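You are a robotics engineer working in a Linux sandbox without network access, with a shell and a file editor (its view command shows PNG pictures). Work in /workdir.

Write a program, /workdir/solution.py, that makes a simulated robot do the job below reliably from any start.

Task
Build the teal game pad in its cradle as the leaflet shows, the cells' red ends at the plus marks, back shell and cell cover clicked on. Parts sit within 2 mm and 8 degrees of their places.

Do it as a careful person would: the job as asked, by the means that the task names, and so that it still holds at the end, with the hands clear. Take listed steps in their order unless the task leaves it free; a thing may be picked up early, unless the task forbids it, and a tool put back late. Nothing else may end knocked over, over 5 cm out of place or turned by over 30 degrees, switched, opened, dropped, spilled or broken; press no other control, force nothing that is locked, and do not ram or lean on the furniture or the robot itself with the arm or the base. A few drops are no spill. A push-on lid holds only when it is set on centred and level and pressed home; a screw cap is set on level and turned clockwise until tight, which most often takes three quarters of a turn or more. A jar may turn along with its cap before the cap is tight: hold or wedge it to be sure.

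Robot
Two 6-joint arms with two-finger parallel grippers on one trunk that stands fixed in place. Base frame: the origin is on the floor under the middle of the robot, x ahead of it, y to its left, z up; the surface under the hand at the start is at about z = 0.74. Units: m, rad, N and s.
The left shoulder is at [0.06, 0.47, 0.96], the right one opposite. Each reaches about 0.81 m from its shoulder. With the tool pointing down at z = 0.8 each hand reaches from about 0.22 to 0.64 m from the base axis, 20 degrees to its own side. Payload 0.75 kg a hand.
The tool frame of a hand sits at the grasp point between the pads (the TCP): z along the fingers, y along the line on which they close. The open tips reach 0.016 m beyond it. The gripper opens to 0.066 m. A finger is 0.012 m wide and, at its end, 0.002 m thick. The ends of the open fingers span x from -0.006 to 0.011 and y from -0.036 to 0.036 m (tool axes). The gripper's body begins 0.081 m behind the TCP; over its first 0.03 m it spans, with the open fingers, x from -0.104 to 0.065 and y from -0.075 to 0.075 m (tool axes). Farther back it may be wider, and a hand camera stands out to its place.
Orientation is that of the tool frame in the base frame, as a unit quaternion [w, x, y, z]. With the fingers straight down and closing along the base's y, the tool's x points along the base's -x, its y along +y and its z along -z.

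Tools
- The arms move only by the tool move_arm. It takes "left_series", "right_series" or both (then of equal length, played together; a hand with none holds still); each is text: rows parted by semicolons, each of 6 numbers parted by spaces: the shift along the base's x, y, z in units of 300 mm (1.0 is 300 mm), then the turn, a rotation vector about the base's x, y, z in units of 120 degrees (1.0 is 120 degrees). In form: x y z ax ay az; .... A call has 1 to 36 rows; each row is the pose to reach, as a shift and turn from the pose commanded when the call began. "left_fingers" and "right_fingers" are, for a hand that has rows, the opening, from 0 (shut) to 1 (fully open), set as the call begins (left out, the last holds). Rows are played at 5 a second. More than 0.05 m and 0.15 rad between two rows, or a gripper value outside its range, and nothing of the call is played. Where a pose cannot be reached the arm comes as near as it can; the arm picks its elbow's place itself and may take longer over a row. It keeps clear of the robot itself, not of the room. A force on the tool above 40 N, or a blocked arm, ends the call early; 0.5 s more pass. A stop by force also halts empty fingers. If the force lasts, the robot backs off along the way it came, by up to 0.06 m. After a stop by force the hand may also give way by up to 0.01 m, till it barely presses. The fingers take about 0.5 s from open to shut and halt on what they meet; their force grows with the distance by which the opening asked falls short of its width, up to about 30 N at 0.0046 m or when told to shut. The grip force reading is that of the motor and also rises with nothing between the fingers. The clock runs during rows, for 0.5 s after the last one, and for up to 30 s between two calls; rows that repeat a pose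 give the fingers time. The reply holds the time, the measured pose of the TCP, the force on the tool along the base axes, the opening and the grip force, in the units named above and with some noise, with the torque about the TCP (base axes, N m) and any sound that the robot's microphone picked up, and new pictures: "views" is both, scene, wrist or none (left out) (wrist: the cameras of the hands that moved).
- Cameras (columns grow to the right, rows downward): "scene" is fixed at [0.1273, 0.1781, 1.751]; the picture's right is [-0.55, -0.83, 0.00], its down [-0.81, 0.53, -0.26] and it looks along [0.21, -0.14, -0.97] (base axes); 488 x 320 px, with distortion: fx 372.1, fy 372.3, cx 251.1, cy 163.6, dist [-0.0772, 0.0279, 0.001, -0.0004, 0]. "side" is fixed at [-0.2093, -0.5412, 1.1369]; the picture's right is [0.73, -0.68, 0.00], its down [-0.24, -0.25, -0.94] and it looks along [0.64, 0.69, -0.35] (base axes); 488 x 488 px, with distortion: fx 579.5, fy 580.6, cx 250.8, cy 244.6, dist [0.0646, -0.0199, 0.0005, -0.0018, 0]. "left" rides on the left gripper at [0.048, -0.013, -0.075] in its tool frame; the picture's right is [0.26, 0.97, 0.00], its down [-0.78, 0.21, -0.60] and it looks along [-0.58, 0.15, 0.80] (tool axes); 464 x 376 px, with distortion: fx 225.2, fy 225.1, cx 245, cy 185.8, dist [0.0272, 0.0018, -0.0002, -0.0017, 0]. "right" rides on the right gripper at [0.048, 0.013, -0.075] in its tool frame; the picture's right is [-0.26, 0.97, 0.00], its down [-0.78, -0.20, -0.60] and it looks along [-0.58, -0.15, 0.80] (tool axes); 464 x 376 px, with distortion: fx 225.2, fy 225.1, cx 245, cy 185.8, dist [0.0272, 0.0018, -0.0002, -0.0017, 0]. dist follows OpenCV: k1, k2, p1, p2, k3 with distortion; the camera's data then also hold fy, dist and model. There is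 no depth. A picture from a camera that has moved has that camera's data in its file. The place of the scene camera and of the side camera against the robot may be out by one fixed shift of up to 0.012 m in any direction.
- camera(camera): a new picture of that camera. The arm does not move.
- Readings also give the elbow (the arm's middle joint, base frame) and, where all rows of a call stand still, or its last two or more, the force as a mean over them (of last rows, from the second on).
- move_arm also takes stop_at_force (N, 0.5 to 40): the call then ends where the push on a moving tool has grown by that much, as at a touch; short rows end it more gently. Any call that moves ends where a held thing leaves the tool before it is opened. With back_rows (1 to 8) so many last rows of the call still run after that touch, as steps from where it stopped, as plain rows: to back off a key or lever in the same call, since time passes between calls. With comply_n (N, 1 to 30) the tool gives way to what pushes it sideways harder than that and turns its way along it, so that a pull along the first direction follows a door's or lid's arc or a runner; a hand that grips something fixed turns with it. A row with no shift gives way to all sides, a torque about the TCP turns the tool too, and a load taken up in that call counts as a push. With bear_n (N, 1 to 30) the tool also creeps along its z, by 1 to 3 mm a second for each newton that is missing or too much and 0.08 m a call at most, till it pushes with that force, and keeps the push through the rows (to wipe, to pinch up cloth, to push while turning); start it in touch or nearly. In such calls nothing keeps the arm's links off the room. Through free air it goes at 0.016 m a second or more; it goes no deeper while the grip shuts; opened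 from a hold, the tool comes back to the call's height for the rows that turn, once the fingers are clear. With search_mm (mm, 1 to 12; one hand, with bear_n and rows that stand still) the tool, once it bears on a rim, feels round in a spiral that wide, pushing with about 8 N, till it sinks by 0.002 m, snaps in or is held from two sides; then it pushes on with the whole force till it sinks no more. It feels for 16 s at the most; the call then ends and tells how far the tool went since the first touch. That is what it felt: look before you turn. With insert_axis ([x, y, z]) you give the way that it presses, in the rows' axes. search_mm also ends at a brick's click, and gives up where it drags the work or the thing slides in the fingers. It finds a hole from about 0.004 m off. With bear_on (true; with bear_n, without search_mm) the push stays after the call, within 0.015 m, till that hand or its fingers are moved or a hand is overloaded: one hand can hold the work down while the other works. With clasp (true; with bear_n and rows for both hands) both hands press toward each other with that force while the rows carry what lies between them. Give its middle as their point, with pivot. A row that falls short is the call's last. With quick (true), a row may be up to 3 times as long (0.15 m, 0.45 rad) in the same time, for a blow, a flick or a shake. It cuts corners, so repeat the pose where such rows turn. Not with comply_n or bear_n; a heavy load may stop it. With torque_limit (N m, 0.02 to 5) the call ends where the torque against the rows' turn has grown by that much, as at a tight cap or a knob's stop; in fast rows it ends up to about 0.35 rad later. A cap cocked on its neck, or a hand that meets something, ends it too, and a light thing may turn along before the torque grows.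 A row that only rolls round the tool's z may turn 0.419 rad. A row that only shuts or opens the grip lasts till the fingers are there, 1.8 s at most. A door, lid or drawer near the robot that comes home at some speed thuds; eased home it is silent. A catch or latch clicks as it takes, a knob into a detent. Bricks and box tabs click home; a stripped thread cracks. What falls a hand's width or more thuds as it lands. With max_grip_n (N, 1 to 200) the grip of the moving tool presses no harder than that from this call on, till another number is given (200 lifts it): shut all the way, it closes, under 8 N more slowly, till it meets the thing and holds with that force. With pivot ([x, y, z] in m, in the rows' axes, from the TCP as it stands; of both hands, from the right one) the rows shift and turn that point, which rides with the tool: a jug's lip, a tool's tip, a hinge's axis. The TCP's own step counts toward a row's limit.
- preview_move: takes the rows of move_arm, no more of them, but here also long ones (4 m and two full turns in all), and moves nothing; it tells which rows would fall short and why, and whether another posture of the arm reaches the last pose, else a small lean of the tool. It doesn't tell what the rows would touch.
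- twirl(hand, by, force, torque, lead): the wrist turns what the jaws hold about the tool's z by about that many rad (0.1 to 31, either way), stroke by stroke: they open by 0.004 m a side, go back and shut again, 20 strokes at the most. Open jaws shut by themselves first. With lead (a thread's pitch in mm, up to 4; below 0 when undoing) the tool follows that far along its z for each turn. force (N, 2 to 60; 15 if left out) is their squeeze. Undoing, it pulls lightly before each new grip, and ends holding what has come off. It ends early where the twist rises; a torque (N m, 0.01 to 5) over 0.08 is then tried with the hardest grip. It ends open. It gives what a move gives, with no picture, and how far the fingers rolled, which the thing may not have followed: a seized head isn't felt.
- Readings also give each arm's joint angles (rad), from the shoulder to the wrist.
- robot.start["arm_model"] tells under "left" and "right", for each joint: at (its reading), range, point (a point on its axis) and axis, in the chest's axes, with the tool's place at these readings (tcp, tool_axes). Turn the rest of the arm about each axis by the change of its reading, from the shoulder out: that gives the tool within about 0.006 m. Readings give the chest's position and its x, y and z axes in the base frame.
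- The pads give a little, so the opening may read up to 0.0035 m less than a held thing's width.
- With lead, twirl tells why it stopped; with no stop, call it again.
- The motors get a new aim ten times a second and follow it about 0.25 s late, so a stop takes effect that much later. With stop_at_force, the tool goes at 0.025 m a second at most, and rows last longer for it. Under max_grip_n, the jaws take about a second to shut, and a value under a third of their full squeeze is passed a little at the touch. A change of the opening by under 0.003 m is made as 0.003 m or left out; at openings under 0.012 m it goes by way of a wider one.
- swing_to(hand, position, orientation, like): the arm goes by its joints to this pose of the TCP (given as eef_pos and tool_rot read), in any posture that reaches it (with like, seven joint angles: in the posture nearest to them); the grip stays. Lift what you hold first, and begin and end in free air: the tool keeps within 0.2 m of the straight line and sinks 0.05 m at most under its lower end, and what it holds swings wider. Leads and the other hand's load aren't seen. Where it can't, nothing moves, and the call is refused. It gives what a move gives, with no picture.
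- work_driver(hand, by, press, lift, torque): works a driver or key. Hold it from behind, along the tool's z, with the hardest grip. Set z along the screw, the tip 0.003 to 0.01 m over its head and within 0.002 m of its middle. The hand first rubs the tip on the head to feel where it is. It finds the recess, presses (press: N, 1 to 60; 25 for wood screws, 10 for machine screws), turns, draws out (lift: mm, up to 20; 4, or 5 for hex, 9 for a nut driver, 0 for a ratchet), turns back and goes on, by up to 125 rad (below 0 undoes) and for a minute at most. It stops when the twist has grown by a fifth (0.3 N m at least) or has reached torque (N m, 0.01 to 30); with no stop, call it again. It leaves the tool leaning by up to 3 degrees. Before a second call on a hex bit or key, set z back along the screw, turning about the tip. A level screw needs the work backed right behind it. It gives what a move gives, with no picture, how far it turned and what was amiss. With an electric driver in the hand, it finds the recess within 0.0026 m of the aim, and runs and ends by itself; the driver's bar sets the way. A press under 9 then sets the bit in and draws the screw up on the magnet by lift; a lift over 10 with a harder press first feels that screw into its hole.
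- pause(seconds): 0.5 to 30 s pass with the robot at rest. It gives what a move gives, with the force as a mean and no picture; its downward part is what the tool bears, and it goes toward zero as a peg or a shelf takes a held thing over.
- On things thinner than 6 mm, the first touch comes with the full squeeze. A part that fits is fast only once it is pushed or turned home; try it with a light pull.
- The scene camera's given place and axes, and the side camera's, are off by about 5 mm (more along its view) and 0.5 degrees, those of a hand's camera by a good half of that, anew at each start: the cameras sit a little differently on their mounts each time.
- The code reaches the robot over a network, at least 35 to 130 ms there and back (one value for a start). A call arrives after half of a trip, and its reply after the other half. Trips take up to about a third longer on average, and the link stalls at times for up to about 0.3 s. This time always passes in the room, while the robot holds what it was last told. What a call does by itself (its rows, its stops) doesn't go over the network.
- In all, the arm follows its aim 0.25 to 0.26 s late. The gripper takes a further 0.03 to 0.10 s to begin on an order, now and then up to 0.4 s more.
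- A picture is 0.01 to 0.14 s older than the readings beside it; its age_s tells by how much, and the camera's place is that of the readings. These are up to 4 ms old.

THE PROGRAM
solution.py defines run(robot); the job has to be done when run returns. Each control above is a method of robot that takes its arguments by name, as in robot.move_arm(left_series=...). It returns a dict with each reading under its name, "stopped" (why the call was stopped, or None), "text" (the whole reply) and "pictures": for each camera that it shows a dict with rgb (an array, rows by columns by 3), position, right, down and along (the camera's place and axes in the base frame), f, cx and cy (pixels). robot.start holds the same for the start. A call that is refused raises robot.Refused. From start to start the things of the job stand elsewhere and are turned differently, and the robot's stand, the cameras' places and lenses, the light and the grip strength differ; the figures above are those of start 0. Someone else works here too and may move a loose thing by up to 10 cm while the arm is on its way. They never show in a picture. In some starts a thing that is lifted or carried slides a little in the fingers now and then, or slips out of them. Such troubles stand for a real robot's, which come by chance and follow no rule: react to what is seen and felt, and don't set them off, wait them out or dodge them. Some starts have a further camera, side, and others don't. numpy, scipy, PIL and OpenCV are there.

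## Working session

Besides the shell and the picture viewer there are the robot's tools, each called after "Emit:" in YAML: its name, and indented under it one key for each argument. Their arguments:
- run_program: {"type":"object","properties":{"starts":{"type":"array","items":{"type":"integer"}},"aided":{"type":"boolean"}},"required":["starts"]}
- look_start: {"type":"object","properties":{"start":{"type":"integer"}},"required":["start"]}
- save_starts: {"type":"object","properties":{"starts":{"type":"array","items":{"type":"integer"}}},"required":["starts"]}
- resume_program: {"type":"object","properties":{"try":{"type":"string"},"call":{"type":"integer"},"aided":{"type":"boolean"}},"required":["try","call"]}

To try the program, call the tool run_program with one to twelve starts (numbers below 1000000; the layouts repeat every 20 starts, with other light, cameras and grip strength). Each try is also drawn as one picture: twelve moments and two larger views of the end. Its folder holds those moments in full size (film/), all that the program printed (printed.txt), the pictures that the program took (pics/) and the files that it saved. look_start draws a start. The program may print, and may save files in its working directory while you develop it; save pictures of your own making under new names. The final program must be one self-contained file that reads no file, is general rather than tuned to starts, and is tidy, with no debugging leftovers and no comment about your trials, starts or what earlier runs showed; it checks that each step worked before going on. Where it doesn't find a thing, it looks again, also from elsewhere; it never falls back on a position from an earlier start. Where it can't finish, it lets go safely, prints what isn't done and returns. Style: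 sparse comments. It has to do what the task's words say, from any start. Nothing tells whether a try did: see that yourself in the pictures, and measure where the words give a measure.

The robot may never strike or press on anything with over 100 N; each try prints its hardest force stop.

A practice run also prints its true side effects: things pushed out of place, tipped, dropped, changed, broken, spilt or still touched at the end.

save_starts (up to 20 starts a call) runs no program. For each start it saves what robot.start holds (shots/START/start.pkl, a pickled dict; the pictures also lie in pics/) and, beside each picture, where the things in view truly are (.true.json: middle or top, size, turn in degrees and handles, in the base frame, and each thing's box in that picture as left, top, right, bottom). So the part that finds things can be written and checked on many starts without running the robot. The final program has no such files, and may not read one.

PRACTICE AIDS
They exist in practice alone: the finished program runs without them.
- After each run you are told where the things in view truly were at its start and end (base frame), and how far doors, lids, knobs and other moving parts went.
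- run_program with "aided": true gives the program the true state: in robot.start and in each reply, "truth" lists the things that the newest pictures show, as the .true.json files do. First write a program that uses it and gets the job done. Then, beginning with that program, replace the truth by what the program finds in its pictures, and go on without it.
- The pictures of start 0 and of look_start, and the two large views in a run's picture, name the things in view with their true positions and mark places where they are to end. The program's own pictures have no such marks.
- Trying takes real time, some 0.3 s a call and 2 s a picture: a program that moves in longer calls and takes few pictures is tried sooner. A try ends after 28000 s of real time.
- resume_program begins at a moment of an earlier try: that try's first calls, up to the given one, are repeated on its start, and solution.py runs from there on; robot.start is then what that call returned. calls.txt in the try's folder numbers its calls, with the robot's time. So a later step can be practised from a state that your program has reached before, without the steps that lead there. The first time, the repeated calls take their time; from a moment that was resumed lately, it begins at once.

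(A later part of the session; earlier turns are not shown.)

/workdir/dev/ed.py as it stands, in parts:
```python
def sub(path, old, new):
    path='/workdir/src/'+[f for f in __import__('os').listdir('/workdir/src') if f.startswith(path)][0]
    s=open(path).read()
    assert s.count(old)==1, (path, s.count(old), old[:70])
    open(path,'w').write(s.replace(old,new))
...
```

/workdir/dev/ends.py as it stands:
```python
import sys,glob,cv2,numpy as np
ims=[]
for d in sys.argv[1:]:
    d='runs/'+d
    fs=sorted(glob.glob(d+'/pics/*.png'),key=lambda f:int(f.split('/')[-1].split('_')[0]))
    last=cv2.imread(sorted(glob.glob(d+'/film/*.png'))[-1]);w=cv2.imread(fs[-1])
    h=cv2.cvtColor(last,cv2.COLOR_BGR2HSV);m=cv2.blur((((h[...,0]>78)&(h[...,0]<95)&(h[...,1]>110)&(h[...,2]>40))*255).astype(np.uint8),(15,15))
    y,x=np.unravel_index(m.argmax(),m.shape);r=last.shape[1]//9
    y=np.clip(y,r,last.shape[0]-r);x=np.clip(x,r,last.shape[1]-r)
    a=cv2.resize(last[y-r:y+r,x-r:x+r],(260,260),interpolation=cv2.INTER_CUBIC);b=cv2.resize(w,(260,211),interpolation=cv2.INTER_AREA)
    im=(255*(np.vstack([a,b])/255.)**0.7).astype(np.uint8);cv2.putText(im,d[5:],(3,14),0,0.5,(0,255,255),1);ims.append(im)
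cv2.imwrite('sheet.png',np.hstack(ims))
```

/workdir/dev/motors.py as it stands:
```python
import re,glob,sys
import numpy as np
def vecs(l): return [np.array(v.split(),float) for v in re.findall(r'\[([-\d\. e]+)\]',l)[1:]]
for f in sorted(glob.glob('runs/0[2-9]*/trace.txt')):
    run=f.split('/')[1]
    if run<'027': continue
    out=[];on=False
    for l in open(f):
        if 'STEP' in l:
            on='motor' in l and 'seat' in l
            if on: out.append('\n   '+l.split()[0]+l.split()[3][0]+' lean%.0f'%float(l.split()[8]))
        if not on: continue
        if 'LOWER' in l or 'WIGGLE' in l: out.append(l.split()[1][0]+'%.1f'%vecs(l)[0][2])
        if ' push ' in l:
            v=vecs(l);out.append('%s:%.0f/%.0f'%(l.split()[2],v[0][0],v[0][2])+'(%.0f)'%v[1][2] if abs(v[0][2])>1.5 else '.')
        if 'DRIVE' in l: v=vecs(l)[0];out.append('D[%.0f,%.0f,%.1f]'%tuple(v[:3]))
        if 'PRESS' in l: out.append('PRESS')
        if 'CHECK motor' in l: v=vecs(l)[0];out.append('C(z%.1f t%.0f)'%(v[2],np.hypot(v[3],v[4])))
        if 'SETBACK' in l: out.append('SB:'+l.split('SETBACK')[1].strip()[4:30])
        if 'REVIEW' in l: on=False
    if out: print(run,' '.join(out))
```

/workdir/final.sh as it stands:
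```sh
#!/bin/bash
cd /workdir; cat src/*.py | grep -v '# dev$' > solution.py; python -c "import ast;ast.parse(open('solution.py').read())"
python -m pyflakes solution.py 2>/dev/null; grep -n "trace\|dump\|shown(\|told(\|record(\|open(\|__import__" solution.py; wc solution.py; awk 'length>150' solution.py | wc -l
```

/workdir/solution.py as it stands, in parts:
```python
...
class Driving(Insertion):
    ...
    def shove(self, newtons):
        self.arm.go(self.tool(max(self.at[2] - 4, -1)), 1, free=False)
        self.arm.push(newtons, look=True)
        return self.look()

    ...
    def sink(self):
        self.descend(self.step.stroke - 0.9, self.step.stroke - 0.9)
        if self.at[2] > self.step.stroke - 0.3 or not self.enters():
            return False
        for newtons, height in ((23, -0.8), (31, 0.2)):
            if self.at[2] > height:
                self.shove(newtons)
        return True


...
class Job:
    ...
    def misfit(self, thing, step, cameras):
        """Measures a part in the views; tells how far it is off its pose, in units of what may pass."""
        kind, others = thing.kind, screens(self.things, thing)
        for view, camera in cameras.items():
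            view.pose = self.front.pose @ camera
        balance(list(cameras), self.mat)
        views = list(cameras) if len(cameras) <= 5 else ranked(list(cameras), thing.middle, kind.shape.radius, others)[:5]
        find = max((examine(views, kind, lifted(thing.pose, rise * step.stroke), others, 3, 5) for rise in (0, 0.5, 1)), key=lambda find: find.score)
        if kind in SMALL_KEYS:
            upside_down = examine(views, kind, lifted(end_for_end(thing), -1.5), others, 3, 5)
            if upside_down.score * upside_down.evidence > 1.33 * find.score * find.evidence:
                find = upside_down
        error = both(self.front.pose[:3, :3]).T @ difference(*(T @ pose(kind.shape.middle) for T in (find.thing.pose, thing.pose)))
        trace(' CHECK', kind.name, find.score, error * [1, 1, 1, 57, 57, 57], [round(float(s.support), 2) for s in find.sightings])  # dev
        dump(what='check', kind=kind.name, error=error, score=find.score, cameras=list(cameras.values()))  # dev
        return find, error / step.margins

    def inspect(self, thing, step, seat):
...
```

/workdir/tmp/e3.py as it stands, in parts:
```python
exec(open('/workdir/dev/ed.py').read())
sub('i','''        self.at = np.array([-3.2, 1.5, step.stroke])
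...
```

Emit:
run_program:
  starts: [83,88,614,70]
  aided: true

```text
start 83: the program ran to its end; ended at 339 s after 118 calls; force stops 0; side effects: none; picture: runs/039_start83/film.png
truly, at the start (base frame, m): orange round key middle [0.307, -0.041, 0.747], turned 54.0 degrees; purple round key middle [0.563, -0.391, 0.747], turned -120.0 degrees; white round key middle [0.441, -0.432, 0.747], turned 93.0 degrees; pink round key middle [0.335, -0.422, 0.747], turned 143.0 degrees; cross key middle [0.634, -0.31, 0.749], turned 19.0 degrees; menu key middle [0.368, -0.15, 0.747], turned 139.0 degrees; menu key middle [0.497, -0.224, 0.747], turned 158.0 degrees; shoulder key middle [0.295, -0.31, 0.747], turned -25.0 degrees; rumble motor middle [0.468, -0.293, 0.752], turned -35.0 degrees; shoulder key middle [0.56, -0.22, 0.747], turned -50.0 degrees; rumble motor middle [0.402, -0.314, 0.752], turned -65.0 degrees; square contact pad middle [0.475, 0.206, 0.756], turned -77.0 degrees; square contact pad middle [0.49, 0.142, 0.756], turned -77.0 degrees; narrow contact pad middle [0.502, 0.092, 0.756], turned 13.0 degrees; circuit board middle [0.571, 0.25, 0.757], turned -113.0 degrees; pad cell middle [0.358, 0.039, 0.747], turned 22.0 degrees
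truly, at the end (base frame, m): orange round key middle [0.307, -0.041, 0.747], turned 54.0 degrees; purple round key middle [0.563, -0.391, 0.747], turned -120.0 degrees; white round key middle [0.441, -0.432, 0.747], turned 93.0 degrees; pink round key middle [0.335, -0.422, 0.747], turned 143.0 degrees; cross key middle [0.634, -0.31, 0.749], turned 19.0 degrees; menu key middle [0.368, -0.15, 0.747], turned 139.0 degrees; menu key middle [0.497, -0.224, 0.747], turned 158.0 degrees; shoulder key middle [0.295, -0.31, 0.747], turned -25.0 degrees; rumble motor middle [0.476, -0.129, 0.767], turned -108.0 degrees; shoulder key middle [0.56, -0.22, 0.747], turned -50.0 degrees; rumble motor middle [0.475, 0.02, 0.767], turned -135.0 degrees; square contact pad middle [0.475, 0.206, 0.756], turned -77.0 degrees; square contact pad middle [0.49, 0.142, 0.756], turned -77.0 degrees; narrow contact pad middle [0.502, 0.092, 0.756], turned 13.0 degrees; circuit board middle [0.571, 0.25, 0.757], turned -113.0 degrees; pad cell middle [0.358, 0.039, 0.747], turned 22.0 degrees
motor: the motor is not where it was
The game pad is built.
real 332 cpu 54 sim 337.4 MB 484

start 88: the program ran to its end; ended at 331 s after 107 calls; force stops 0; side effects: none; picture: runs/039_start88/film.png
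truly, at the start (base frame, m): orange round key middle [0.396, -0.388, 0.747], turned 86.0 degrees; purple round key middle [0.486, -0.298, 0.747], turned 156.0 degrees; white round key middle [0.345, -0.244, 0.747], turned -99.0 degrees; pink round key middle [0.382, -0.192, 0.747], turned -147.0 degrees; cross key middle [0.692, -0.251, 0.749], turned -116.0 degrees; menu key middle [0.49, -0.177, 0.747], turned 172.0 degrees; menu key middle [0.42, -0.237, 0.747], turned -9.0 degrees; shoulder key middle [0.549, -0.195, 0.747], turned 45.0 degrees; rumble motor middle [0.289, -0.185, 0.752], turned 114.0 degrees; shoulder key middle [0.308, -0.092, 0.747], turned 21.0 degrees; rumble motor middle [0.431, -0.195, 0.752], turned 60.0 degrees; square contact pad middle [0.397, 0.225, 0.756], turned -91.0 degrees; square contact pad middle [0.396, 0.159, 0.756], turned -91.0 degrees; narrow contact pad middle [0.394, 0.107, 0.756], turned -1.0 degrees; circuit board middle [0.295, 0.076, 0.754], turned 118.0 degrees; pad cell middle [0.334, 0.012, 0.747], turned 93.0 degrees
truly, at the end (base frame, m): orange round key middle [0.396, -0.388, 0.747], turned 86.0 degrees; purple round key middle [0.486, -0.298, 0.747], turned 156.0 degrees; white round key middle [0.345, -0.244, 0.747], turned -99.0 degrees; pink round key middle [0.382, -0.192, 0.747], turned -147.0 degrees; cross key middle [0.692, -0.251, 0.749], turned -116.0 degrees; menu key middle [0.49, -0.177, 0.747], turned 172.0 degrees; menu key middle [0.42, -0.237, 0.747], turned -9.0 degrees; shoulder key middle [0.549, -0.195, 0.747], turned 45.0 degrees; rumble motor middle [0.424, -0.13, 0.767], turned -171.0 degrees; shoulder key middle [0.308, -0.092, 0.747], turned 21.0 degrees; rumble motor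 middle [0.425, 0.019, 0.767], turned 0.0 degrees; square contact pad middle [0.397, 0.225, 0.756], turned -91.0 degrees; square contact pad middle [0.396, 0.159, 0.756], turned -91.0 degrees; narrow contact pad middle [0.394, 0.107, 0.756], turned -1.0 degrees; circuit board middle [0.295, 0.076, 0.754], turned 118.0 degrees; pad cell middle [0.334, 0.012, 0.747], turned 93.0 degrees
The game pad is built.
real 323 cpu 49 sim 329.3 MB 489

start 614: the program ran to its end; ended at 396 s after 132 calls; force stops 0; side effects: none; picture: runs/039_start614/film.png
truly, at the start (base frame, m): orange round key middle [0.492, -0.125, 0.747], turned -23.0 degrees; purple round key middle [0.339, -0.126, 0.747], turned 25.0 degrees; white round key middle [0.424, -0.211, 0.747], turned -45.0 degrees; pink round key middle [0.408, -0.295, 0.747], turned -7.0 degrees; cross key middle [0.604, -0.277, 0.749], turned -133.0 degrees; menu key middle [0.347, 0.085, 0.747], turned 119.0 degrees; menu key middle [0.536, -0.121, 0.747], turned -68.0 degrees; shoulder key middle [0.606, -0.121, 0.747], turned -6.0 degrees; rumble motor middle [0.406, 0.015, 0.752], turned 179.0 degrees; shoulder key middle [0.465, -0.215, 0.747], turned 58.0 degrees; rumble motor middle [0.664, -0.126, 0.752], turned 65.0 degrees; square contact pad middle [0.559, 0.323, 0.756], turned -94.0 degrees; square contact pad middle [0.554, 0.257, 0.756], turned -94.0 degrees; narrow contact pad middle [0.551, 0.205, 0.756], turned -4.0 degrees; circuit board middle [0.645, 0.252, 0.758], turned 47.0 degrees; pad cell middle [0.423, 0.086, 0.747], turned 40.0 degrees
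truly, at the end (base frame, m): orange round key middle [0.492, -0.125, 0.747], turned -23.0 degrees; purple round key middle [0.339, -0.126, 0.747], turned 25.0 degrees; white round key middle [0.424, -0.211, 0.747], turned -45.0 degrees; pink round key middle [0.408, -0.295, 0.747], turned -7.0 degrees; cross key middle [0.604, -0.277, 0.749], turned -133.0 degrees; menu key middle [0.347, 0.085, 0.747], turned 119.0 degrees; menu key middle [0.536, -0.121, 0.747], turned -68.0 degrees; shoulder key middle [0.606, -0.121, 0.747], turned -6.0 degrees; rumble motor middle [0.524, 0.119, 0.767], turned 104.0 degrees; shoulder key middle [0.465, -0.215, 0.747], turned 58.0 degrees; rumble motor middle [0.525, -0.03, 0.767], turned 128.0 degrees; square contact pad middle [0.559, 0.323, 0.756], turned -94.0 degrees; square contact pad middle [0.554, 0.257, 0.756], turned -94.0 degrees; narrow contact pad middle [0.551, 0.205, 0.756], turned -4.0 degrees; circuit board middle [0.645, 0.252, 0.758], turned 47.0 degrees; pad cell middle [0.423, 0.086, 0.747], turned 40.0 degrees
The game pad is built.
real 373 cpu 54 sim 395.0 MB 508

start 70: the program ran to its end; ended at 451 s after 149 calls; force stops 0; side effects: none; picture: runs/039_start70/film.png
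truly, at the start (base frame, m): orange round key middle [0.597, -0.234, 0.747], turned 0.0 degrees; purple round key middle [0.565, -0.097, 0.747], turned 70.0 degrees; white round key middle [0.448, -0.162, 0.747], turned -110.0 degrees; pink round key middle [0.428, -0.301, 0.747], turned -114.0 degrees; cross key middle [0.49, -0.22, 0.749], turned 105.0 degrees; menu key middle [0.486, -0.282, 0.747], turned 132.0 degrees; menu key middle [0.55, -0.181, 0.747], turned 45.0 degrees; shoulder key middle [0.491, -0.125, 0.747], turned -176.0 degrees; rumble motor middle [0.624, -0.109, 0.752], turned -150.0 degrees; shoulder key middle [0.352, 0.06, 0.747], turned 66.0 degrees; rumble motor middle [0.452, 0.046, 0.752], turned -101.0 degrees; square contact pad middle [0.584, 0.314, 0.756], turned -88.0 degrees; square contact pad middle [0.587, 0.248, 0.756], turned -88.0 degrees; narrow contact pad middle [0.588, 0.196, 0.756], turned 2.0 degrees; circuit board middle [0.693, 0.26, 0.756], turned -88.0 degrees; pad cell middle [0.403, 0.153, 0.747], turned -29.0 degrees
truly, at the end (base frame, m): orange round key middle [0.597, -0.234, 0.747], turned 0.0 degrees; purple round key middle [0.565, -0.097, 0.747], turned 70.0 degrees; white round key middle [0.448, -0.162, 0.747], turned -110.0 degrees; pink round key middle [0.428, -0.301, 0.747], turned -114.0 degrees; cross key middle [0.49, -0.22, 0.749], turned 105.0 degrees; menu key middle [0.486, -0.282, 0.747], turned 132.0 degrees; menu key middle [0.55, -0.181, 0.747], turned 45.0 degrees; shoulder key middle [0.491, -0.125, 0.747], turned -176.0 degrees; rumble motor middle [0.526, -0.029, 0.767], turned -91.0 degrees; shoulder key middle [0.352, 0.06, 0.747], turned 66.0 degrees; rumble motor middle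 [0.524, 0.12, 0.767], turned -100.0 degrees; square contact pad middle [0.584, 0.314, 0.756], turned -88.0 degrees; square contact pad middle [0.587, 0.248, 0.756], turned -88.0 degrees; narrow contact pad middle [0.588, 0.196, 0.756], turned 2.0 degrees; circuit board middle [0.693, 0.26, 0.756], turned -88.0 degrees; pad cell middle [0.403, 0.153, 0.747], turned -29.0 degrees
The game pad is built.
real 414 cpu 55 sim 449.3 MB 481
```

```bash
cd /workdir; ./final.sh; sed -i "s/if run<'027'/if run<(sys.argv+['027'])[1]/; s/'DRIVE' in l/'DRIVE' in l or 'SHOVE' in l/" dev/motors.py; python dev/motors.py 039 | cut -c1-420
```

```text
130:        self._trace()
154:    def _trace(self):
  2203  13892 111120 solution.py
0
039_start614 
   [49]l lean12 L4.7 7:-0/-2(10) 11:-0/-2(13) 15:-1/-5(15) D[-0,-0,0.1] . . . . . D[-0,0,-1.6] C(z-1.2 t8) C(z-0.7 t7) PRESS 7:-0/-2(7) 11:-0/-2(14) 15:-1/-3(19) 19:-0/-2(19) 23:-1/-3(24) 27:-1/-3(24) 31:-1/-2(30) 35:-1/-3(34) C(z0.1 t1) 
   [97]r lean30 L5.6 . . 15:0/-2(14) D[0,1,1.7] . . . 19:-0/-2(18) 23:-1/-5(19) D[-0,0,-1.7] C(z-1.4 t4) C(z-1.0 t2)
039_start70 
   [48]l lean6 L3.1 . . 15:-1/-3(16) D[0,-0,0.2] . . . 19:0/-2(18) 23:1/-2(17) D[-0,-0,-2.0] C(z-1.2 t2) C(z-1.0 t2) PRESS 7:-0/-2(11) 11:0/-2(10) 15:-0/-2(13) 19:-0/-3(16) 23:0/-2(19) 27:-1/-3(23) 31:-0/-3(31) 35:-0/-2(32) C(z-1.1 t6) C(z-1.0 t3) 
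   [105]r lean23 L5.9 W4.9 . . 15:0/-3(17) D[-0,0,2.2] . . 15:1/-2(16) 19:1/-2(18) 23:-0/-4(19) D[-0,1,-2.1] C(z-1.4 t6) C(z-0.8 t3)
039_start83 
   [48]r lean24 SB:motor is not where it was 
   [58]r lean24 L5.3 . 11:-1/-3(12) 15:-1/-5(14) D[-0,0,-0.3] . . . . . D[-0,0,-1.4] C(z-0.6 t4) 
   [86]r lean6 L5.3 . 11:-0/-3(9) 15:-1/-6(12) D[-1,0,-0.7] . . . . . D[-0,0,-1.4] C(z1.0 t2) C(z0.1 t1)
039_start88 
   [49]r lean18 L5.9 W3.2 . 11:-1/-5(11) 15:-0/-4(18) D[-1,0,-1.1] C(z-1.2 t4) C(z-0.9 t2) 
   [74]r lean0 L5.5 7:-0/-2(9) 11:-1/-4(10) 15:-1/-5(18) D[-0,-0,-0.7] . . . . . D[-0,-0,-0.8] C(z-0.8 t1) C(z-0.5 t1)
```

```bash
cd /workdir && python - <<'E'
exec(open('dev/ed.py').read())
sub('i','''        for newtons, height in ((23, -0.8), (31, 0.2)):
            if self.at[2] > height:
                self.shove(newtons)
        return True
''','''        if self.shove(23)[2] > 0.2:
            self.shove(31)
        return True
''')
sub('i','''        return find, error / step.margins
''','''        if step.fit == 'tight' and error[2] < 0:
            error[2] /= 2
        return find, error / step.margins
''')
E
./final.sh && mkdir -p src_040 && cp src/*.py src_040/ && cp solution.py solution_040.py; cat src/h_search.py | grep -v '# dev$' | sed -n 1,320p
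```

```text
130:        self._trace()
154:    def _trace(self):
  2204  13895 111130 solution.py
0


# ---------------------------------------------------------------- search

# Ranges of hue, chroma and value; glare leaves the first two as they are.
COLOURS = {'orange': (17, 27, 75, 255, 150, 999), 'purple': (268, 278, 42, 120, 100, 200), 'pink': (-26, -16, 60, 135, 150, 999),
           'white': (20, 70, 3, 26, 195, 999), 'grey': (-20, 50, 0, 13, 140, 185), 'black': (0, 360, 0, 5, 0, 52),
           'brass': (38, 50, 65, 255, 95, 999), 'yellow': (45, 54, 70, 255, 110, 999), 'red': (-8, 10, 55, 255, 80, 999),
           'green': (118, 146, 22, 62, 55, 115), 'holder': (32, 46, 15, 30, 150, 200), 'pad': (25, 70, 3, 20, 165, 205),
           'teal': (172, 180, 32, 100, 75, 145), 'mat': (212, 228, 17, 31, 70, 105)}
MAT_COLOUR = np.array([67, 76, 92])
PITCH = 2.0
BENCH = np.stack(np.meshgrid(np.arange(150, 850, PITCH), np.arange(-580, 540, PITCH), indexing='ij'), -1)


def shade_at(way):
    """How dark the hand's shadow may make a spot that lies this far from the camera."""
    return np.clip((way ** 2).sum(-1) / 205 ** 2, 0.5, 1)


def likeness(colours, name, shade=1.0):
    h0, h1, c0, c1, v0, v1 = COLOURS[name]
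    c0, v0 = c0 * shade, v0 * shade
    hue, chroma, value = np.moveaxis(colours, -1, 0)
    off_hue = np.sin(np.radians(np.minimum(abs((hue - (h0 + h1) / 2 + 180) % 360 - 180) - (h1 - h0) / 2, 90)))
    misses = (off_hue * chroma / (9 - 6 * shade + 0.015 * chroma), np.maximum(c0 - chroma, chroma - c1) / (3 + 0.08 * chroma),
              np.maximum(v0 - value, value - v1) / (10 + 0.2 * value))
    return np.exp(-0.5 * sum(np.maximum(miss, 0) ** 2 for miss in misses))


def balance(views, mat):
    """Sets each view's gains so that the mat has its standard colour."""
    points = BENCH[::5, ::5][(abs(BENCH[::5, ::5] - mat) < MAT / 2 - 30).all(2)]
    points, logs = np.c_[points, np.full(len(points), TABLE)], {}
    for view in views:
        pixels = view.pixels(points)
        shown = view.clear(pixels) & (unit(points - view.pose[:3, 3]) @ view.pose[:3, 2] > 0.5)
        logs[view] = np.log(sample(view.smooth, pixels)[shown] + 1)
    for view in views:
        usual = np.vstack([own for other, own in logs.items() if other.arm is view.arm])
        cast = np.ptp(usual - np.log(MAT_COLOUR), axis=1)
        usual = np.median(usual[cast < np.percentile(cast, 15) + 0.1], 0)
        alike = logs[view][np.ptp(logs[view] - usual, axis=1) < 0.25]
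        view.gain = (MAT_COLOUR / np.exp(np.median(alike, 0) if len(alike) > 40 else usual)).astype(np.float32)


def bench_cells(points):
    at = np.clip(np.round((points[..., :2] - BENCH[0, 0]) / PITCH), 0, np.array(BENCH.shape[:2]) - 1).astype(int)
    return at[..., 0], at[..., 1]


def footprint(thing, margin):
    cells = np.zeros(BENCH.shape[:2], np.uint8)
    cells[bench_cells(carry(thing.pose, thing.kind.shape.skin[0]))] = 1
    return cv2.dilate(cells, np.ones((2 * int(margin / PITCH) + 1,) * 2)) > 0


def ground(things):
    """For each cell of the bench, the height of what a part would lie on."""
    heights = np.zeros(BENCH.shape[:2], np.uint8)
    for thing in things:
        points = carry(thing.pose, thing.kind.shape.skin[0])
        np.maximum.at(heights, bench_cells(points), np.maximum(points[:, 2] - TABLE, 0).round().astype(np.uint8))
    return TABLE + cv2.medianBlur(heights, 13)


def mosaic(views, colour, height):
    """For each cell of the bench, how well the views agree that the colour lies there at this height."""
    size = BENCH.shape[1::-1]
    coarse = cv2.resize(BENCH, (size[0] // 5, size[1] // 5))
    coarse = np.dstack([coarse, cv2.resize(height + np.zeros(BENCH.shape[:2]), coarse.shape[1::-1])])
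    total, weights = np.zeros(BENCH.shape[:2]), np.full(BENCH.shape[:2], 1e-3)
    for view in views:
        way = view.pose[:3, 3] - coarse
        weight = unit(way)[..., 2] ** 6 * 200 ** 2 / (way ** 2).sum(-1) * (way @ view.pose[:3, 2] < -30)
        pixels = cv2.resize(view.pixels(coarse).astype(np.float32), size)
        weight = cv2.resize(weight, size)
        used = weight > 0.002
        used[used] = view.clear(pixels[used])
        total[used] += weight[used] * likeness(view.colours(pixels)[used], colour, cv2.resize(shade_at(way), size)[used])
        weights[used] += weight[used]
    return (total / weights).astype(np.float32)


def peaks(response, count, apart):
    """The cells of the highest peaks."""
    top = (response == cv2.dilate(response, np.ones((2 * int(apart / PITCH) + 1,) * 2))) & (response > 0.08)
    return np.argwhere(top)[np.argsort(-response[top])[:count]]


def plan_view(shape, T):
    """For each colour that the shape shows from above: its cells, its height and the cells round about."""
    points, colours = carry(T, shape.skin[0]), np.array([p.colour for p in shape.prisms])[shape.skin[2] - 1]
    half = int(np.linalg.norm(points[:, :2], axis=1).max() / PITCH) + 6
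    top = np.full((2 * half + 1,) * 2, -1)
    order = np.argsort(points[:, 2])
    top[tuple(np.round(points[order, :2] / PITCH).astype(int).T + half)] = order
    near = cv2.dilate((top >= 0).astype(np.uint8), cv2.getStructuringElement(cv2.MORPH_ELLIPSE, (9, 9))) > 0
    return {name: (own, points[top[own], 2].mean(), near & ~own)
            for name in COLOURS if (own := (top >= 0) & (colours[top] == name)).sum() > 0.12 * (top >= 0).sum()}


def screens(things, thing):
    """The shapes and poses of the other things that may hide this one."""
    return [(other.kind.shape, other.pose) for other in things if other is not thing and other.kind is not CRADLE
            and np.linalg.norm(other.middle - thing.middle) < other.kind.shape.radius + thing.kind.shape.radius + 25]


def paint(picture, shape, T, others=()):
    """How well the picture has the shape's colours where the shape would show."""
    points, normals, numbers = (a[:600] for a in shape.skin)
    eye = carry(inverse(T), picture.pose[:3, 3])
    weight = np.maximum((normals * unit(eye - points)).sum(1), 0) * (0.25 + np.maximum(normals @ T[2, :3], 0) ** 2)
    pixels = picture.pixels(carry(T, points))
    weight *= picture.clear(pixels) & ~shape.hides(points + 0.7 * normals, eye)
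    for other, U in others:
        weight *= ~other.hides(carry(inverse(U) @ T, points), carry(inverse(U), picture.pose[:3, 3]))
    colours, names = picture.colours(pixels), np.array([p.colour for p in shape.prisms])[numbers - 1]
    heights = points @ T[2, :3]
    shade = np.where(heights < heights.max() - 0.5, 0.5, 1) * shade_at(eye - points)
    shares = [(np.sqrt(weight[own].sum()), np.average(likeness(colours[own], name, shade[own]), 0, weight[own]))
              for name in COLOURS if weight[own := names == name].sum() > 2]
    return np.average([share for _, share in shares], weights=[size for size, _ in shares]) if shares else 0.0


def ranked(views, middle, radius, others):
    """The views that show the spot, the best first."""
    points = middle + 0.7 * radius * about(Z, np.arange(8) * np.pi / 4)[..., 0]

    def worth(view):
        eye = view.pose[:3, 3]
        shown = view.clear(view.pixels(points)) & ((points - eye) @ view.pose[:3, 2] > 30)
        for other, U in others:
            shown &= ~other.hides(carry(inverse(U), points), carry(inverse(U), eye))
        return shown.mean() ** 2 * (eye - middle)[2] ** 0.5 / np.linalg.norm(eye - middle) ** 1.5

    worths = np.array([worth(view) for view in views])
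    return [views[k] for k in np.argsort(-worths) if worths[k] > 0.3 * worths.max()]


def looseness(kind, T, across, height, tilt, yaw):
    """A prior for a fit that keeps a round part from rolling about its own axis."""
    prior = doubt(across, height, tilt, yaw)
    prior[3:, 3:] += (kind.turns == ROUND or kind is CROSS) * 1e5 * np.outer(T[:3, 2], T[:3, 2])
    return prior


@dataclass
class Find:
    score: float
    thing: Thing
    sightings: list

    @property
    def evidence(self):
        return sum(seen.evidence for seen in self.sightings)


def examine(views, kind, guess, others, height=1.5, tilt=0.7):
    """Fits a guess in several views and tells how well they bear out the pose that they agree on."""
    loose, T, information, sightings = looseness(kind, guess, 6, height, tilt, 10), guess, np.zeros((6, 6)), []
    for view in views:
        start = sweep(view, kind.shape, T, 3, others)[1]
        seen = fit(view, kind.shape, start, loose, (3, 2, 1.5, 1), others, T)
        sightings.append(seen)
        weight = trust(seen) * seen.support ** 2
        information += weight
        T = nudged(T, np.linalg.solve(information + 0.1 * loose, weight @ difference(seen.pose, T)))
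    tight, scores = looseness(kind, T, 0.5, 0.5, 0.3, 1.5), []
    for view in views:
        seen = fit(view, kind.shape, T, tight, (1.5, 1), others)
        scores.append(seen.support * np.sqrt(paint(view, kind.shape, seen.pose, others)))
    return Find(np.mean(sorted(scores)[len(scores) // 4:]) * min(1, 0.6 + 0.2 * len(scores)), Thing(kind, T), sightings)


def end_for_end(thing):
    middle = thing.kind.shape.middle
    return thing.pose @ turned(X, 180, middle) @ pose(-middle)


def overlap(thing, other):
    points, normals, _ = (a[:600] for a in thing.kind.shape.skin)
    T = inverse(other.pose) @ lifted(thing.pose, 2.5 * (other.kind is FRONT))
    return (other.kind.shape.inside(carry(T, points - 0.6 * normals)) > 0).mean() > 0.15


def likely_spots(views, kind, rests, level, area, count):
    """Where the bench has the colours of the part: for each spot the poses that could lie there."""
    shape, images, poses, responses = kind.shape, {}, [], []
    for rest in rests:
        for yaw in np.arange(0, 360 / (kind.turns if abs(rest[2, 2]) > 0.999 else 1), np.clip(300 / shape.radius, 6, 20)):
            poses.append(turned(Z, yaw) @ rest)
            matches = [np.zeros(area.shape, np.float32)]
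            for name, (own, height, beside) in plan_view(shape, poses[-1]).items():
                if name not in images:
                    images[name] = mosaic(views, name, level + 0.9 * height)
                matches.append(cv2.filter2D(images[name], -1, own / own.sum() - beside / beside.sum()))
            responses.append(np.clip(255 * area * sum(matches) / max(len(matches) - 1, 1), 0, 255).astype(np.uint8))
    reach = 1 if len(rests) == 1 else round(0.7 * shape.radius / PITCH)
    responses, spots = np.pad(responses, ((0, 0), (reach, reach), (reach, reach))), []
    shifts = PITCH * (np.argwhere(np.ones((2 * reach + 1,) * 2)) - reach)
    for row, column in peaks(responses.max(0)[reach:-reach, reach:-reach] / 255, count, 0.8 * shape.radius):
        there = responses[:, row:row + 2 * reach + 1, column:column + 2 * reach + 1].reshape(len(poses), -1)
        spots.append([shifted(poses[k], np.r_[BENCH[row, column] + shifts[there[k].argmax()], np.broadcast_to(level, area.shape)[row, column]])
                      for k in np.flatnonzero(there.max(1) > (0.8 if shape.radius > 20 else 0.55) * there.max())])
    return spots


def leanings(T):
    """Poses in which a flat thing at T may lean on something."""
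    for axis, degrees in ((X, 0), (X, 11), (X, -11), (X, 24), (X, -24), (Y, 9), (Y, -9)):
        yield lifted(T @ turned(axis, degrees), (24 if axis is X else 60) * abs(np.sin(np.radians(degrees))))


def settled(thing):
    """The pose nearest to the thing's in which it lies the usual way on its level."""
    kind = thing.kind
    T = turned(Z, heading(thing.pose @ inverse(kind.rests[0]))) @ lifted(kind.rests[0], kind.level)
    return shifted(T, (thing.middle - carry(T, kind.shape.middle)) * (1, 1, 0))


def agreement(views, shape, T, others):
    """A quick measure of how well the views bear out a guess."""
    checks = [(view, *sweep(view, shape, T, 4, others)) for view in views[:3]]
    return np.mean([edges * np.sqrt(paint(view, shape, U, others)) for view, edges, U in checks])


def promise(views, kind, guesses, things, anyhow):
    """A quick test of the guesses for one spot: (merit, the guesses in order, the views and the things that screen it)."""
    shape = kind.shape
    if anyhow:
        relief = Relief(things, guesses[0][:3, 3])
        guesses += [lifted(T, rise) for T in guesses if (rise := relief.footing(shape, T)) > 3]
    thing = Thing(kind, guesses[0])
    if kind is BOARD:
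        guesses = [U for T in guesses for U in leanings(T)]
    others = screens(things, thing)
    good = ranked(views, thing.middle, shape.radius, others)[:4]
    if not good:
        return 0.0, [], good, others
    swept = [T for _, T in sorted((sweep(good[0], shape, T, 4 + shape.radius / 8, others) for T in guesses), key=lambda item: -item[0])]
    return agreement(good, shape, swept[0], others), swept, good, others


def search(views, kind, things, area, anyhow=False):
    """The likeliest places of a kind of part, the best first; the area weighs each cell of the bench.

    It looks for parts that lie the usual way on their level, or else for those that lie anyhow and on anything."""
    shape, found = kind.shape, []
    rests, level = (kind.rests, ground(things)) if anyhow else (kind.rests[:1], kind.level)
    spots = likely_spots(views, kind, rests, level, area, 4 if shape.radius > 60 else 12 if shape.radius > 20 else 40)
    for _, guesses, good, others in sorted((promise(views, kind, spot, things, anyhow) for spot in spots), key=lambda item: -item[0])[:7]:
        if anyhow:
            guesses = sorted(guesses[:45], key=lambda T: -agreement(good, shape, T, others))
        rivals = []
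        for T in guesses[:min(6 + 4 * anyhow, 1 + len(guesses) // 5 + 3 * anyhow)]:
            raised = carry(T, shape.corners)[:, 2].min() > kind.level + 1
            rivals.append(examine(good, kind, T, others, *((8, 8) if raised or kind is BOARD else (1.5, 0.7))))
            if rivals[-1].score < 0.15:
                break
        if anyhow and rivals:
            best = max(rivals, key=lambda find: find.score ** 0.1 * find.evidence)
            twins = (best.thing.pose, end_for_end(best.thing)) if kind in SMALL_KEYS else ()
            rivals = [best, *(examine(good, kind, T, others, 3, 8) for T in twins)]
        found += rivals
    for find in found:
        sunk = max(TABLE - 3.5 - carry(find.thing.pose, shape.corners)[:, 2].min(), 0)
        find.score *= area[bench_cells(find.thing.middle)] * (0.92 if kind.tumble(find.thing.pose) > FALLEN else 1) / (1 + sunk / 8)
    return assign(found, things, lambda kind: len(found))


def assign(finds, things, wanted):
    """The best of the finds that leave each other and the things room, as many of each kind as are wanted."""
    chosen = []
    for find in sorted(finds, key=lambda find: -find.score):
        kind, taken = find.thing.kind, [other.thing for other in chosen]
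        if sum(other.kind is kind for other in taken) < wanted(kind) and not any(
                overlap(find.thing, other) for other in things + taken):
            chosen.append(find)
    return chosen


def search_area(mat, things):
    """How likely a loose part is in each cell: most on the mat, but for its stud, and less round about."""
    x, y = np.moveaxis(BENCH - mat, -1, 0)
    area = np.select([(x < -260) | (x > 300) | (y < -500) | (y > 400) | (BENCH[..., 0] < TRUNK + 12),
                      (x > 210) | (y > 335) | (y < -430), y < -335, np.hypot(x - 180, y + 305) < 9], [0, 0.7, 0.9, 0.65], 1)
    for thing in things:
        if thing.kind is not BOARD:
            area[bench_cells(carry(thing.pose, thing.kind.shape.skin[0]))] = 0
    return area


def find_mat(views):
    """The middle of the blue mat and a map of where it lies bare."""
    bare = mosaic(views, 'mat', TABLE)
    response = cv2.blur(bare, tuple(int(side / PITCH) | 1 for side in MAT[::-1]), borderType=cv2.BORDER_CONSTANT)
    return BENCH[np.unravel_index(response.argmax(), response.shape)], bare


def needed(kind):
    return sum(step.kind is kind for step in STEPS)


def find_parts(views, mat, things, groups):
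    """Finds the parts group by group; the kinds of one group compete for the places."""
    finds = []
    for group in groups:
        known = things + [find.thing for find in finds]
        area = search_area(mat, known)
        rivals = [find for kind in group for find in search(views, kind, known, area) if find.score > 0.25]
        finds += assign(rivals, known, needed)
    return finds
```

Emit:
run_program:
  starts: [89,90,91,92,95,96]
  aided: false

```text
start 89: the program ran to its end; ended at 1676 s after 619 calls; force stops 0; side effects: none; picture: runs/040_start89/film.png
truly, at the start (base frame, m): orange round key middle [0.316, -0.061, 0.747], turned 118.0 degrees; purple round key middle [0.366, -0.042, 0.747], turned -118.0 degrees; white round key middle [0.345, 0.053, 0.747], turned 72.0 degrees; pink round key middle [0.367, -0.119, 0.747], turned 22.0 degrees; cross key middle [0.468, -0.087, 0.749], turned -17.0 degrees; menu key middle [0.415, -0.098, 0.747], turned 2.0 degrees; menu key middle [0.553, -0.113, 0.747], turned 151.0 degrees; shoulder key middle [0.342, 0.16, 0.747], turned 4.0 degrees; rumble motor middle [0.592, 0.17, 0.752], turned 70.0 degrees; shoulder key middle [0.326, -0.184, 0.747], turned 72.0 degrees; rumble motor middle [0.27, 0.079, 0.752], turned -19.0 degrees; square contact pad middle [0.43, 0.354, 0.756], turned -97.0 degrees; square contact pad middle [0.422, 0.288, 0.756], turned -97.0 degrees; narrow contact pad middle [0.416, 0.237, 0.756], turned -7.0 degrees; circuit board middle [0.377, 0.326, 0.75], turned 84.0 degrees; pad cell middle [0.273, 0.151, 0.747], turned 28.0 degrees
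truly, at the end (base frame, m): orange round key middle [0.44, 0.137, 0.756], turned -47.0 degrees; purple round key middle [0.425, 0.123, 0.756], turned -17.0 degrees; white round key middle [0.41, 0.138, 0.756], turned 34.0 degrees; pink round key middle [0.425, 0.152, 0.756], turned -72.0 degrees; cross key middle [0.425, 0.051, 0.758], turned -90.0 degrees; menu key middle [0.415, 0.107, 0.757], turned -90.0 degrees; menu key middle [0.415, 0.083, 0.757], turned 91.0 degrees; shoulder key middle [0.456, 0.141, 0.764], turned -90.0 degrees; rumble motor middle [0.425, 0.02, 0.767], turned 103.0 degrees; shoulder key middle [0.457, 0.049, 0.764], turned -90.0 degrees; rumble motor middle [0.425, 0.169, 0.767], turned 57.0 degrees; square contact pad middle [0.426, 0.051, 0.766], turned 0.0 degrees; square contact pad middle [0.425, 0.138, 0.766], turned 180.0 degrees; narrow contact pad middle [0.415, 0.095, 0.766], turned 91.0 degrees; circuit board middle [0.425, 0.094, 0.774], turned -90.0 degrees; pad cell middle [0.413, 0.094, 0.778], turned -90.0 degrees
cross key: the cross key is not where it was
motor: the motor slid in the fingers
The game pad is built.

start 90: the program ran to its end; ended at 2384 s after 818 calls; force stops 0; side effects: none; picture: runs/040_start90/film.png
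truly, at the start (base frame, m): orange round key middle [0.597, -0.234, 0.747], turned 0.0 degrees; purple round key middle [0.565, -0.097, 0.747], turned 70.0 degrees; white round key middle [0.448, -0.162, 0.747], turned -110.0 degrees; pink round key middle [0.428, -0.302, 0.747], turned -114.0 degrees; cross key middle [0.49, -0.22, 0.749], turned 105.0 degrees; menu key middle [0.486, -0.282, 0.747], turned 132.0 degrees; menu key middle [0.55, -0.182, 0.747], turned 45.0 degrees; shoulder key middle [0.491, -0.126, 0.747], turned -176.0 degrees; rumble motor middle [0.624, -0.109, 0.752], turned -151.0 degrees; shoulder key middle [0.352, 0.06, 0.747], turned 66.0 degrees; rumble motor middle [0.452, 0.046, 0.752], turned -101.0 degrees; square contact pad middle [0.585, 0.313, 0.756], turned -88.0 degrees; square contact pad middle [0.587, 0.247, 0.756], turned -88.0 degrees; narrow contact pad middle [0.589, 0.195, 0.756], turned 2.0 degrees; circuit board middle [0.693, 0.26, 0.756], turned -88.0 degrees; pad cell middle [0.403, 0.153, 0.747], turned -29.0 degrees
truly, at the end (base frame, m): orange round key middle [0.54, 0.088, 0.756], turned -76.0 degrees; purple round key middle [0.525, 0.074, 0.755], turned -79.0 degrees; white round key middle [0.511, 0.088, 0.756], turned -34.0 degrees; pink round key middle [0.526, 0.102, 0.756], turned -35.0 degrees; cross key middle [0.525, 0.002, 0.758], turned 90.0 degrees; menu key middle [0.515, 0.056, 0.757], turned -90.0 degrees; menu key middle [0.515, 0.032, 0.757], turned 90.0 degrees; shoulder key middle [0.557, -0.002, 0.764], turned -90.0 degrees; rumble motor middle [0.525, -0.03, 0.767], turned -91.0 degrees; shoulder key middle [0.557, 0.09, 0.764], turned -90.0 degrees; rumble motor middle [0.526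, 0.119, 0.767], turned -101.0 degrees; square contact pad middle [0.577, 0.198, 0.76], turned -58.0 degrees; square contact pad middle [0.525, 0.088, 0.766], turned -92.0 degrees; narrow contact pad middle [0.589, 0.198, 0.756], turned 2.0 degrees; circuit board middle [0.482, -0.192, 0.746], turned 150.0 degrees; pad cell middle [0.403, 0.153, 0.747], turned -29.0 degrees
purple key: the right arm stopped: stopped in row 5 (right hand): the held thing left the tool; the commanded pose is now the measured one
square pad: the left arm stopped: stopped in row 9 (left hand): the held thing left the tool; the commanded pose is now the measured one
square pad: no square pad is to be seen
square pad: no square pad is to be seen
square pad: no square pad is to be seen
square pad: no square pad is to be seen
square pad: no square pad is to be seen
square pad: no square pad is to be seen
square pad: no square pad is to be seen
square pad: no square pad is to be seen
square pad: the square pad cannot be reached
square pad: no square pad is to be seen
square pad: no square pad is to be seen
square pad: no square pad is to be seen
square pad: no square pad is to be seen
square pad: no square pad is to be seen
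Not done: square pad, narrow pad, board, cell, cell, back shell, cover

start 91: the program ran to its end; ended at 1729 s after 623 calls; force stops 0; side effects: none; picture: runs/040_start91/film.png
truly, at the start (base frame, m): orange round key middle [0.298, 0.084, 0.747], turned 109.0 degrees; purple round key middle [0.39, -0.244, 0.747], turned -75.0 degrees; white round key middle [0.5, -0.261, 0.747], turned -164.0 degrees; pink round key middle [0.494, -0.336, 0.747], turned -139.0 degrees; cross key middle [0.391, -0.178, 0.749], turned -85.0 degrees; menu key middle [0.498, -0.222, 0.747], turned -1.0 degrees; menu key middle [0.26, -0.114, 0.747], turned -149.0 degrees; shoulder key middle [0.306, -0.33, 0.747], turned 50.0 degrees; rumble motor middle [0.564, 0.199, 0.752], turned 170.0 degrees; shoulder key middle [0.46, -0.13, 0.747], turned 119.0 degrees; rumble motor middle [0.299, -0.178, 0.752], turned 132.0 degrees; square contact pad middle [0.42, 0.324, 0.756], turned -91.0 degrees; square contact pad middle [0.419, 0.258, 0.756], turned -91.0 degrees; narrow contact pad middle [0.418, 0.206, 0.756], turned -1.0 degrees; circuit board middle [0.306, 0.264, 0.757], turned 28.0 degrees; pad cell middle [0.306, 0.158, 0.747], turned 164.0 degrees
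truly, at the end (base frame, m): orange round key middle [0.439, 0.087, 0.756], turned 80.0 degrees; purple round key middle [0.425, 0.073, 0.756], turned 125.0 degrees; white round key middle [0.411, 0.087, 0.756], turned 53.0 degrees; pink round key middle [0.425, 0.102, 0.756], turned -54.0 degrees; cross key middle [0.425, 0.001, 0.758], turned 180.0 degrees; menu key middle [0.415, 0.056, 0.757], turned 90.0 degrees; menu key middle [0.414, 0.032, 0.757], turned 90.0 degrees; shoulder key middle [0.456, -0.002, 0.764], turned -90.0 degrees; rumble motor middle [0.425, 0.119, 0.767], turned 110.0 degrees; shoulder key middle [0.457, 0.09, 0.764], turned -90.0 degrees; rumble motor middle [0.425, -0.03, 0.767], turned -4.0 degrees; square contact pad middle [0.424, 0.001, 0.766], turned -2.0 degrees; square contact pad middle [0.425, 0.087, 0.766], turned 89.0 degrees; narrow contact pad middle [0.415, 0.044, 0.766], turned 90.0 degrees; circuit board middle [0.425, 0.044, 0.774], turned -90.0 degrees; pad cell middle [0.43, 0.044, 0.779], turned -89.0 degrees
purple key: the grip on the purple key failed
The game pad is built.

start 92: the program ran to its end; ended at 1830 s after 661 calls; force stops 0; side effects: none; picture: runs/040_start92/film.png
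truly, at the start (base frame, m): orange round key middle [0.552, -0.122, 0.747], turned 112.0 degrees; purple round key middle [0.486, -0.323, 0.747], turned -114.0 degrees; white round key middle [0.383, -0.101, 0.747], turned 108.0 degrees; pink round key middle [0.546, -0.158, 0.747], turned 25.0 degrees; cross key middle [0.67, -0.314, 0.749], turned 80.0 degrees; menu key middle [0.338, -0.076, 0.747], turned -150.0 degrees; menu key middle [0.425, -0.128, 0.747], turned 118.0 degrees; shoulder key middle [0.418, -0.012, 0.747], turned 100.0 degrees; rumble motor middle [0.366, 0.058, 0.752], turned -141.0 degrees; shoulder key middle [0.536, -0.329, 0.747], turned -120.0 degrees; rumble motor middle [0.338, -0.15, 0.752], turned -26.0 degrees; square contact pad middle [0.472, 0.272, 0.756], turned -87.0 degrees; square contact pad middle [0.476, 0.206, 0.756], turned -87.0 degrees; narrow contact pad middle [0.478, 0.154, 0.756], turned 3.0 degrees; circuit board middle [0.302, 0.209, 0.746], turned 103.0 degrees; pad cell middle [0.311, 0.06, 0.747], turned -152.0 degrees
truly, at the end (base frame, m): orange round key middle [0.49, 0.038, 0.756], turned -169.0 degrees; purple round key middle [0.475, 0.024, 0.756], turned -166.0 degrees; white round key middle [0.461, 0.038, 0.756], turned -134.0 degrees; pink round key middle [0.476, 0.053, 0.756], turned -146.0 degrees; cross key middle [0.476, -0.047, 0.758], turned 180.0 degrees; menu key middle [0.465, 0.008, 0.757], turned 90.0 degrees; menu key middle [0.465, -0.017, 0.757], turned 90.0 degrees; shoulder key middle [0.507, -0.051, 0.764], turned -90.0 degrees; rumble motor middle [0.476, 0.07, 0.767], turned -156.0 degrees; shoulder key middle [0.507, 0.041, 0.764], turned -90.0 degrees; rumble motor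 middle [0.476, -0.079, 0.767], turned -116.0 degrees; square contact pad middle [0.476, 0.039, 0.766], turned -3.0 degrees; square contact pad middle [0.476, -0.048, 0.766], turned 91.0 degrees; narrow contact pad middle [0.466, -0.004, 0.766], turned -90.0 degrees; circuit board middle [0.475, -0.005, 0.774], turned -90.0 degrees; pad cell middle [0.463, -0.005, 0.779], turned -90.0 degrees
square pad: the right arm stopped: stopped in row 36 (right hand): the held thing left the tool; the commanded pose is now the measured one
The game pad is built.

start 95: the program ran to its end; ended at 1494 s after 561 calls; force stops 0; side effects: none; picture: runs/040_start95/film.png
truly, at the start (base frame, m): orange round key middle [0.491, -0.075, 0.747], turned 30.0 degrees; purple round key middle [0.307, 0.199, 0.747], turned 38.0 degrees; white round key middle [0.256, -0.016, 0.747], turned -74.0 degrees; pink round key middle [0.228, -0.06, 0.747], turned 119.0 degrees; cross key middle [0.352, -0.112, 0.749], turned -113.0 degrees; menu key middle [0.316, -0.009, 0.747], turned -159.0 degrees; menu key middle [0.468, -0.033, 0.747], turned 104.0 degrees; shoulder key middle [0.356, -0.04, 0.747], turned -106.0 degrees; rumble motor middle [0.283, -0.283, 0.752], turned 139.0 degrees; shoulder key middle [0.449, -0.147, 0.747], turned 110.0 degrees; rumble motor middle [0.328, 0.056, 0.752], turned -94.0 degrees; square contact pad middle [0.413, 0.367, 0.756], turned -90.0 degrees; square contact pad middle [0.413, 0.301, 0.756], turned -90.0 degrees; narrow contact pad middle [0.413, 0.249, 0.756], turned 0.0 degrees; circuit board middle [0.576, 0.326, 0.746], turned -92.0 degrees; pad cell middle [0.302, 0.131, 0.747], turned 83.0 degrees
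truly, at the end (base frame, m): orange round key middle [0.439, 0.139, 0.756], turned 43.0 degrees; purple round key middle [0.424, 0.124, 0.756], turned -24.0 degrees; white round key middle [0.41, 0.139, 0.756], turned -119.0 degrees; pink round key middle [0.424, 0.153, 0.756], turned 27.0 degrees; cross key middle [0.424, 0.053, 0.758], turned 180.0 degrees; menu key middle [0.415, 0.108, 0.757], turned -91.0 degrees; menu key middle [0.414, 0.084, 0.757], turned -91.0 degrees; shoulder key middle [0.456, 0.142, 0.764], turned -90.0 degrees; rumble motor middle [0.425, 0.021, 0.767], turned -26.0 degrees; shoulder key middle [0.456, 0.05, 0.764], turned -90.0 degrees; rumble motor middle [0.424, 0.17, 0.767], turned 12.0 degrees; square contact pad middle [0.424, 0.053, 0.766], turned -91.0 degrees; square contact pad middle [0.425, 0.139, 0.766], turned -3.0 degrees; narrow contact pad middle [0.414, 0.096, 0.766], turned -90.0 degrees; circuit board middle [0.424, 0.096, 0.774], turned -90.0 degrees; pad cell middle [0.412, 0.096, 0.778], turned -90.0 degrees
square pad: the left arm stopped: stopped in row 23 (left hand): the held thing left the tool; the commanded pose is now the measured one
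The game pad is built.

start 96: the program ran to its end; ended at 2620 s after 864 calls; force stops 0; side effects: none; picture: runs/040_start96/film.png
truly, at the start (base frame, m): orange round key middle [0.324, -0.252, 0.747], turned 95.0 degrees; purple round key middle [0.386, 0.051, 0.747], turned -15.0 degrees; white round key middle [0.464, -0.152, 0.747], turned -49.0 degrees; pink round key middle [0.422, -0.11, 0.747], turned 128.0 degrees; cross key middle [0.377, -0.251, 0.749], turned -92.0 degrees; menu key middle [0.539, -0.239, 0.747], turned 145.0 degrees; menu key middle [0.341, -0.093, 0.747], turned 30.0 degrees; shoulder key middle [0.476, -0.091, 0.747], turned -104.0 degrees; rumble motor middle [0.46, -0.193, 0.752], turned 70.0 degrees; shoulder key middle [0.577, -0.113, 0.747], turned -129.0 degrees; rumble motor middle [0.616, -0.174, 0.752], turned -99.0 degrees; square contact pad middle [0.471, 0.32, 0.756], turned -84.0 degrees; square contact pad middle [0.478, 0.254, 0.756], turned -84.0 degrees; narrow contact pad middle [0.483, 0.202, 0.756], turned 6.0 degrees; circuit board middle [0.638, 0.253, 0.75], turned -20.0 degrees; pad cell middle [0.328, 0.073, 0.747], turned -58.0 degrees
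truly, at the end (base frame, m): orange round key middle [0.508, 0.087, 0.761], turned 6.0 degrees; purple round key middle [0.506, 0.07, 0.766], turned -118.0 degrees; white round key middle [0.479, 0.091, 0.761], turned -49.0 degrees; pink round key middle [0.514, 0.102, 0.767], turned 113.0 degrees; cross key middle [0.48, 0.004, 0.76], turned 171.0 degrees; menu key middle [0.474, 0.036, 0.76], turned -99.0 degrees; menu key middle [0.478, 0.06, 0.76], turned 82.0 degrees; shoulder key middle [0.51, -0.004, 0.766], turned -99.0 degrees; rumble motor middle [0.497, 0.12, 0.773], turned -98.0 degrees; shoulder key middle [0.525, 0.086, 0.769], turned -99.0 degrees; rumble motor middle [0.474, -0.028, 0.768], turned -37.0 degrees; square contact pad middle [0.471, 0.32, 0.756], turned -84.0 degrees; square contact pad middle [0.478, 0.254, 0.756], turned -84.0 degrees; narrow contact pad middle [0.483, 0.202, 0.756], turned 6.0 degrees; circuit board middle [0.638, 0.253, 0.75], turned -20.0 degrees; pad cell middle [0.328, 0.073, 0.747], turned -58.0 degrees
motor: the motor slid in the fingers
shoulder key: the shoulder key is not where it was
shoulder key: the shoulder key is not where it was
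shoulder key: the grip on the shoulder key failed
shoulder key: the shoulder key slid in the fingers
square pad: the white key does not sit right
white key: the white key slid in the fingers
square pad: the motor does not sit right
square pad: the pink key is not in its seat
pink key: the grip on the pink key failed
pink key: the pink key cannot be reached
pink key: the grip on the pink key failed
pink key: the grip on the pink key failed
pink key: the grip on the pink key failed
pink key: the grip on the pink key failed
pink key: the grip on the pink key failed
Not done: pink key, square pad, square pad, narrow pad, board, cell, cell, back shell, cover
```

```bash
cd /workdir; for s in 90 96; do ls runs/040_start$s/pics | wc -l; done; python dev/ends.py 040_start{89,91,92,95,90,96}
```

```text
1282
1322
```

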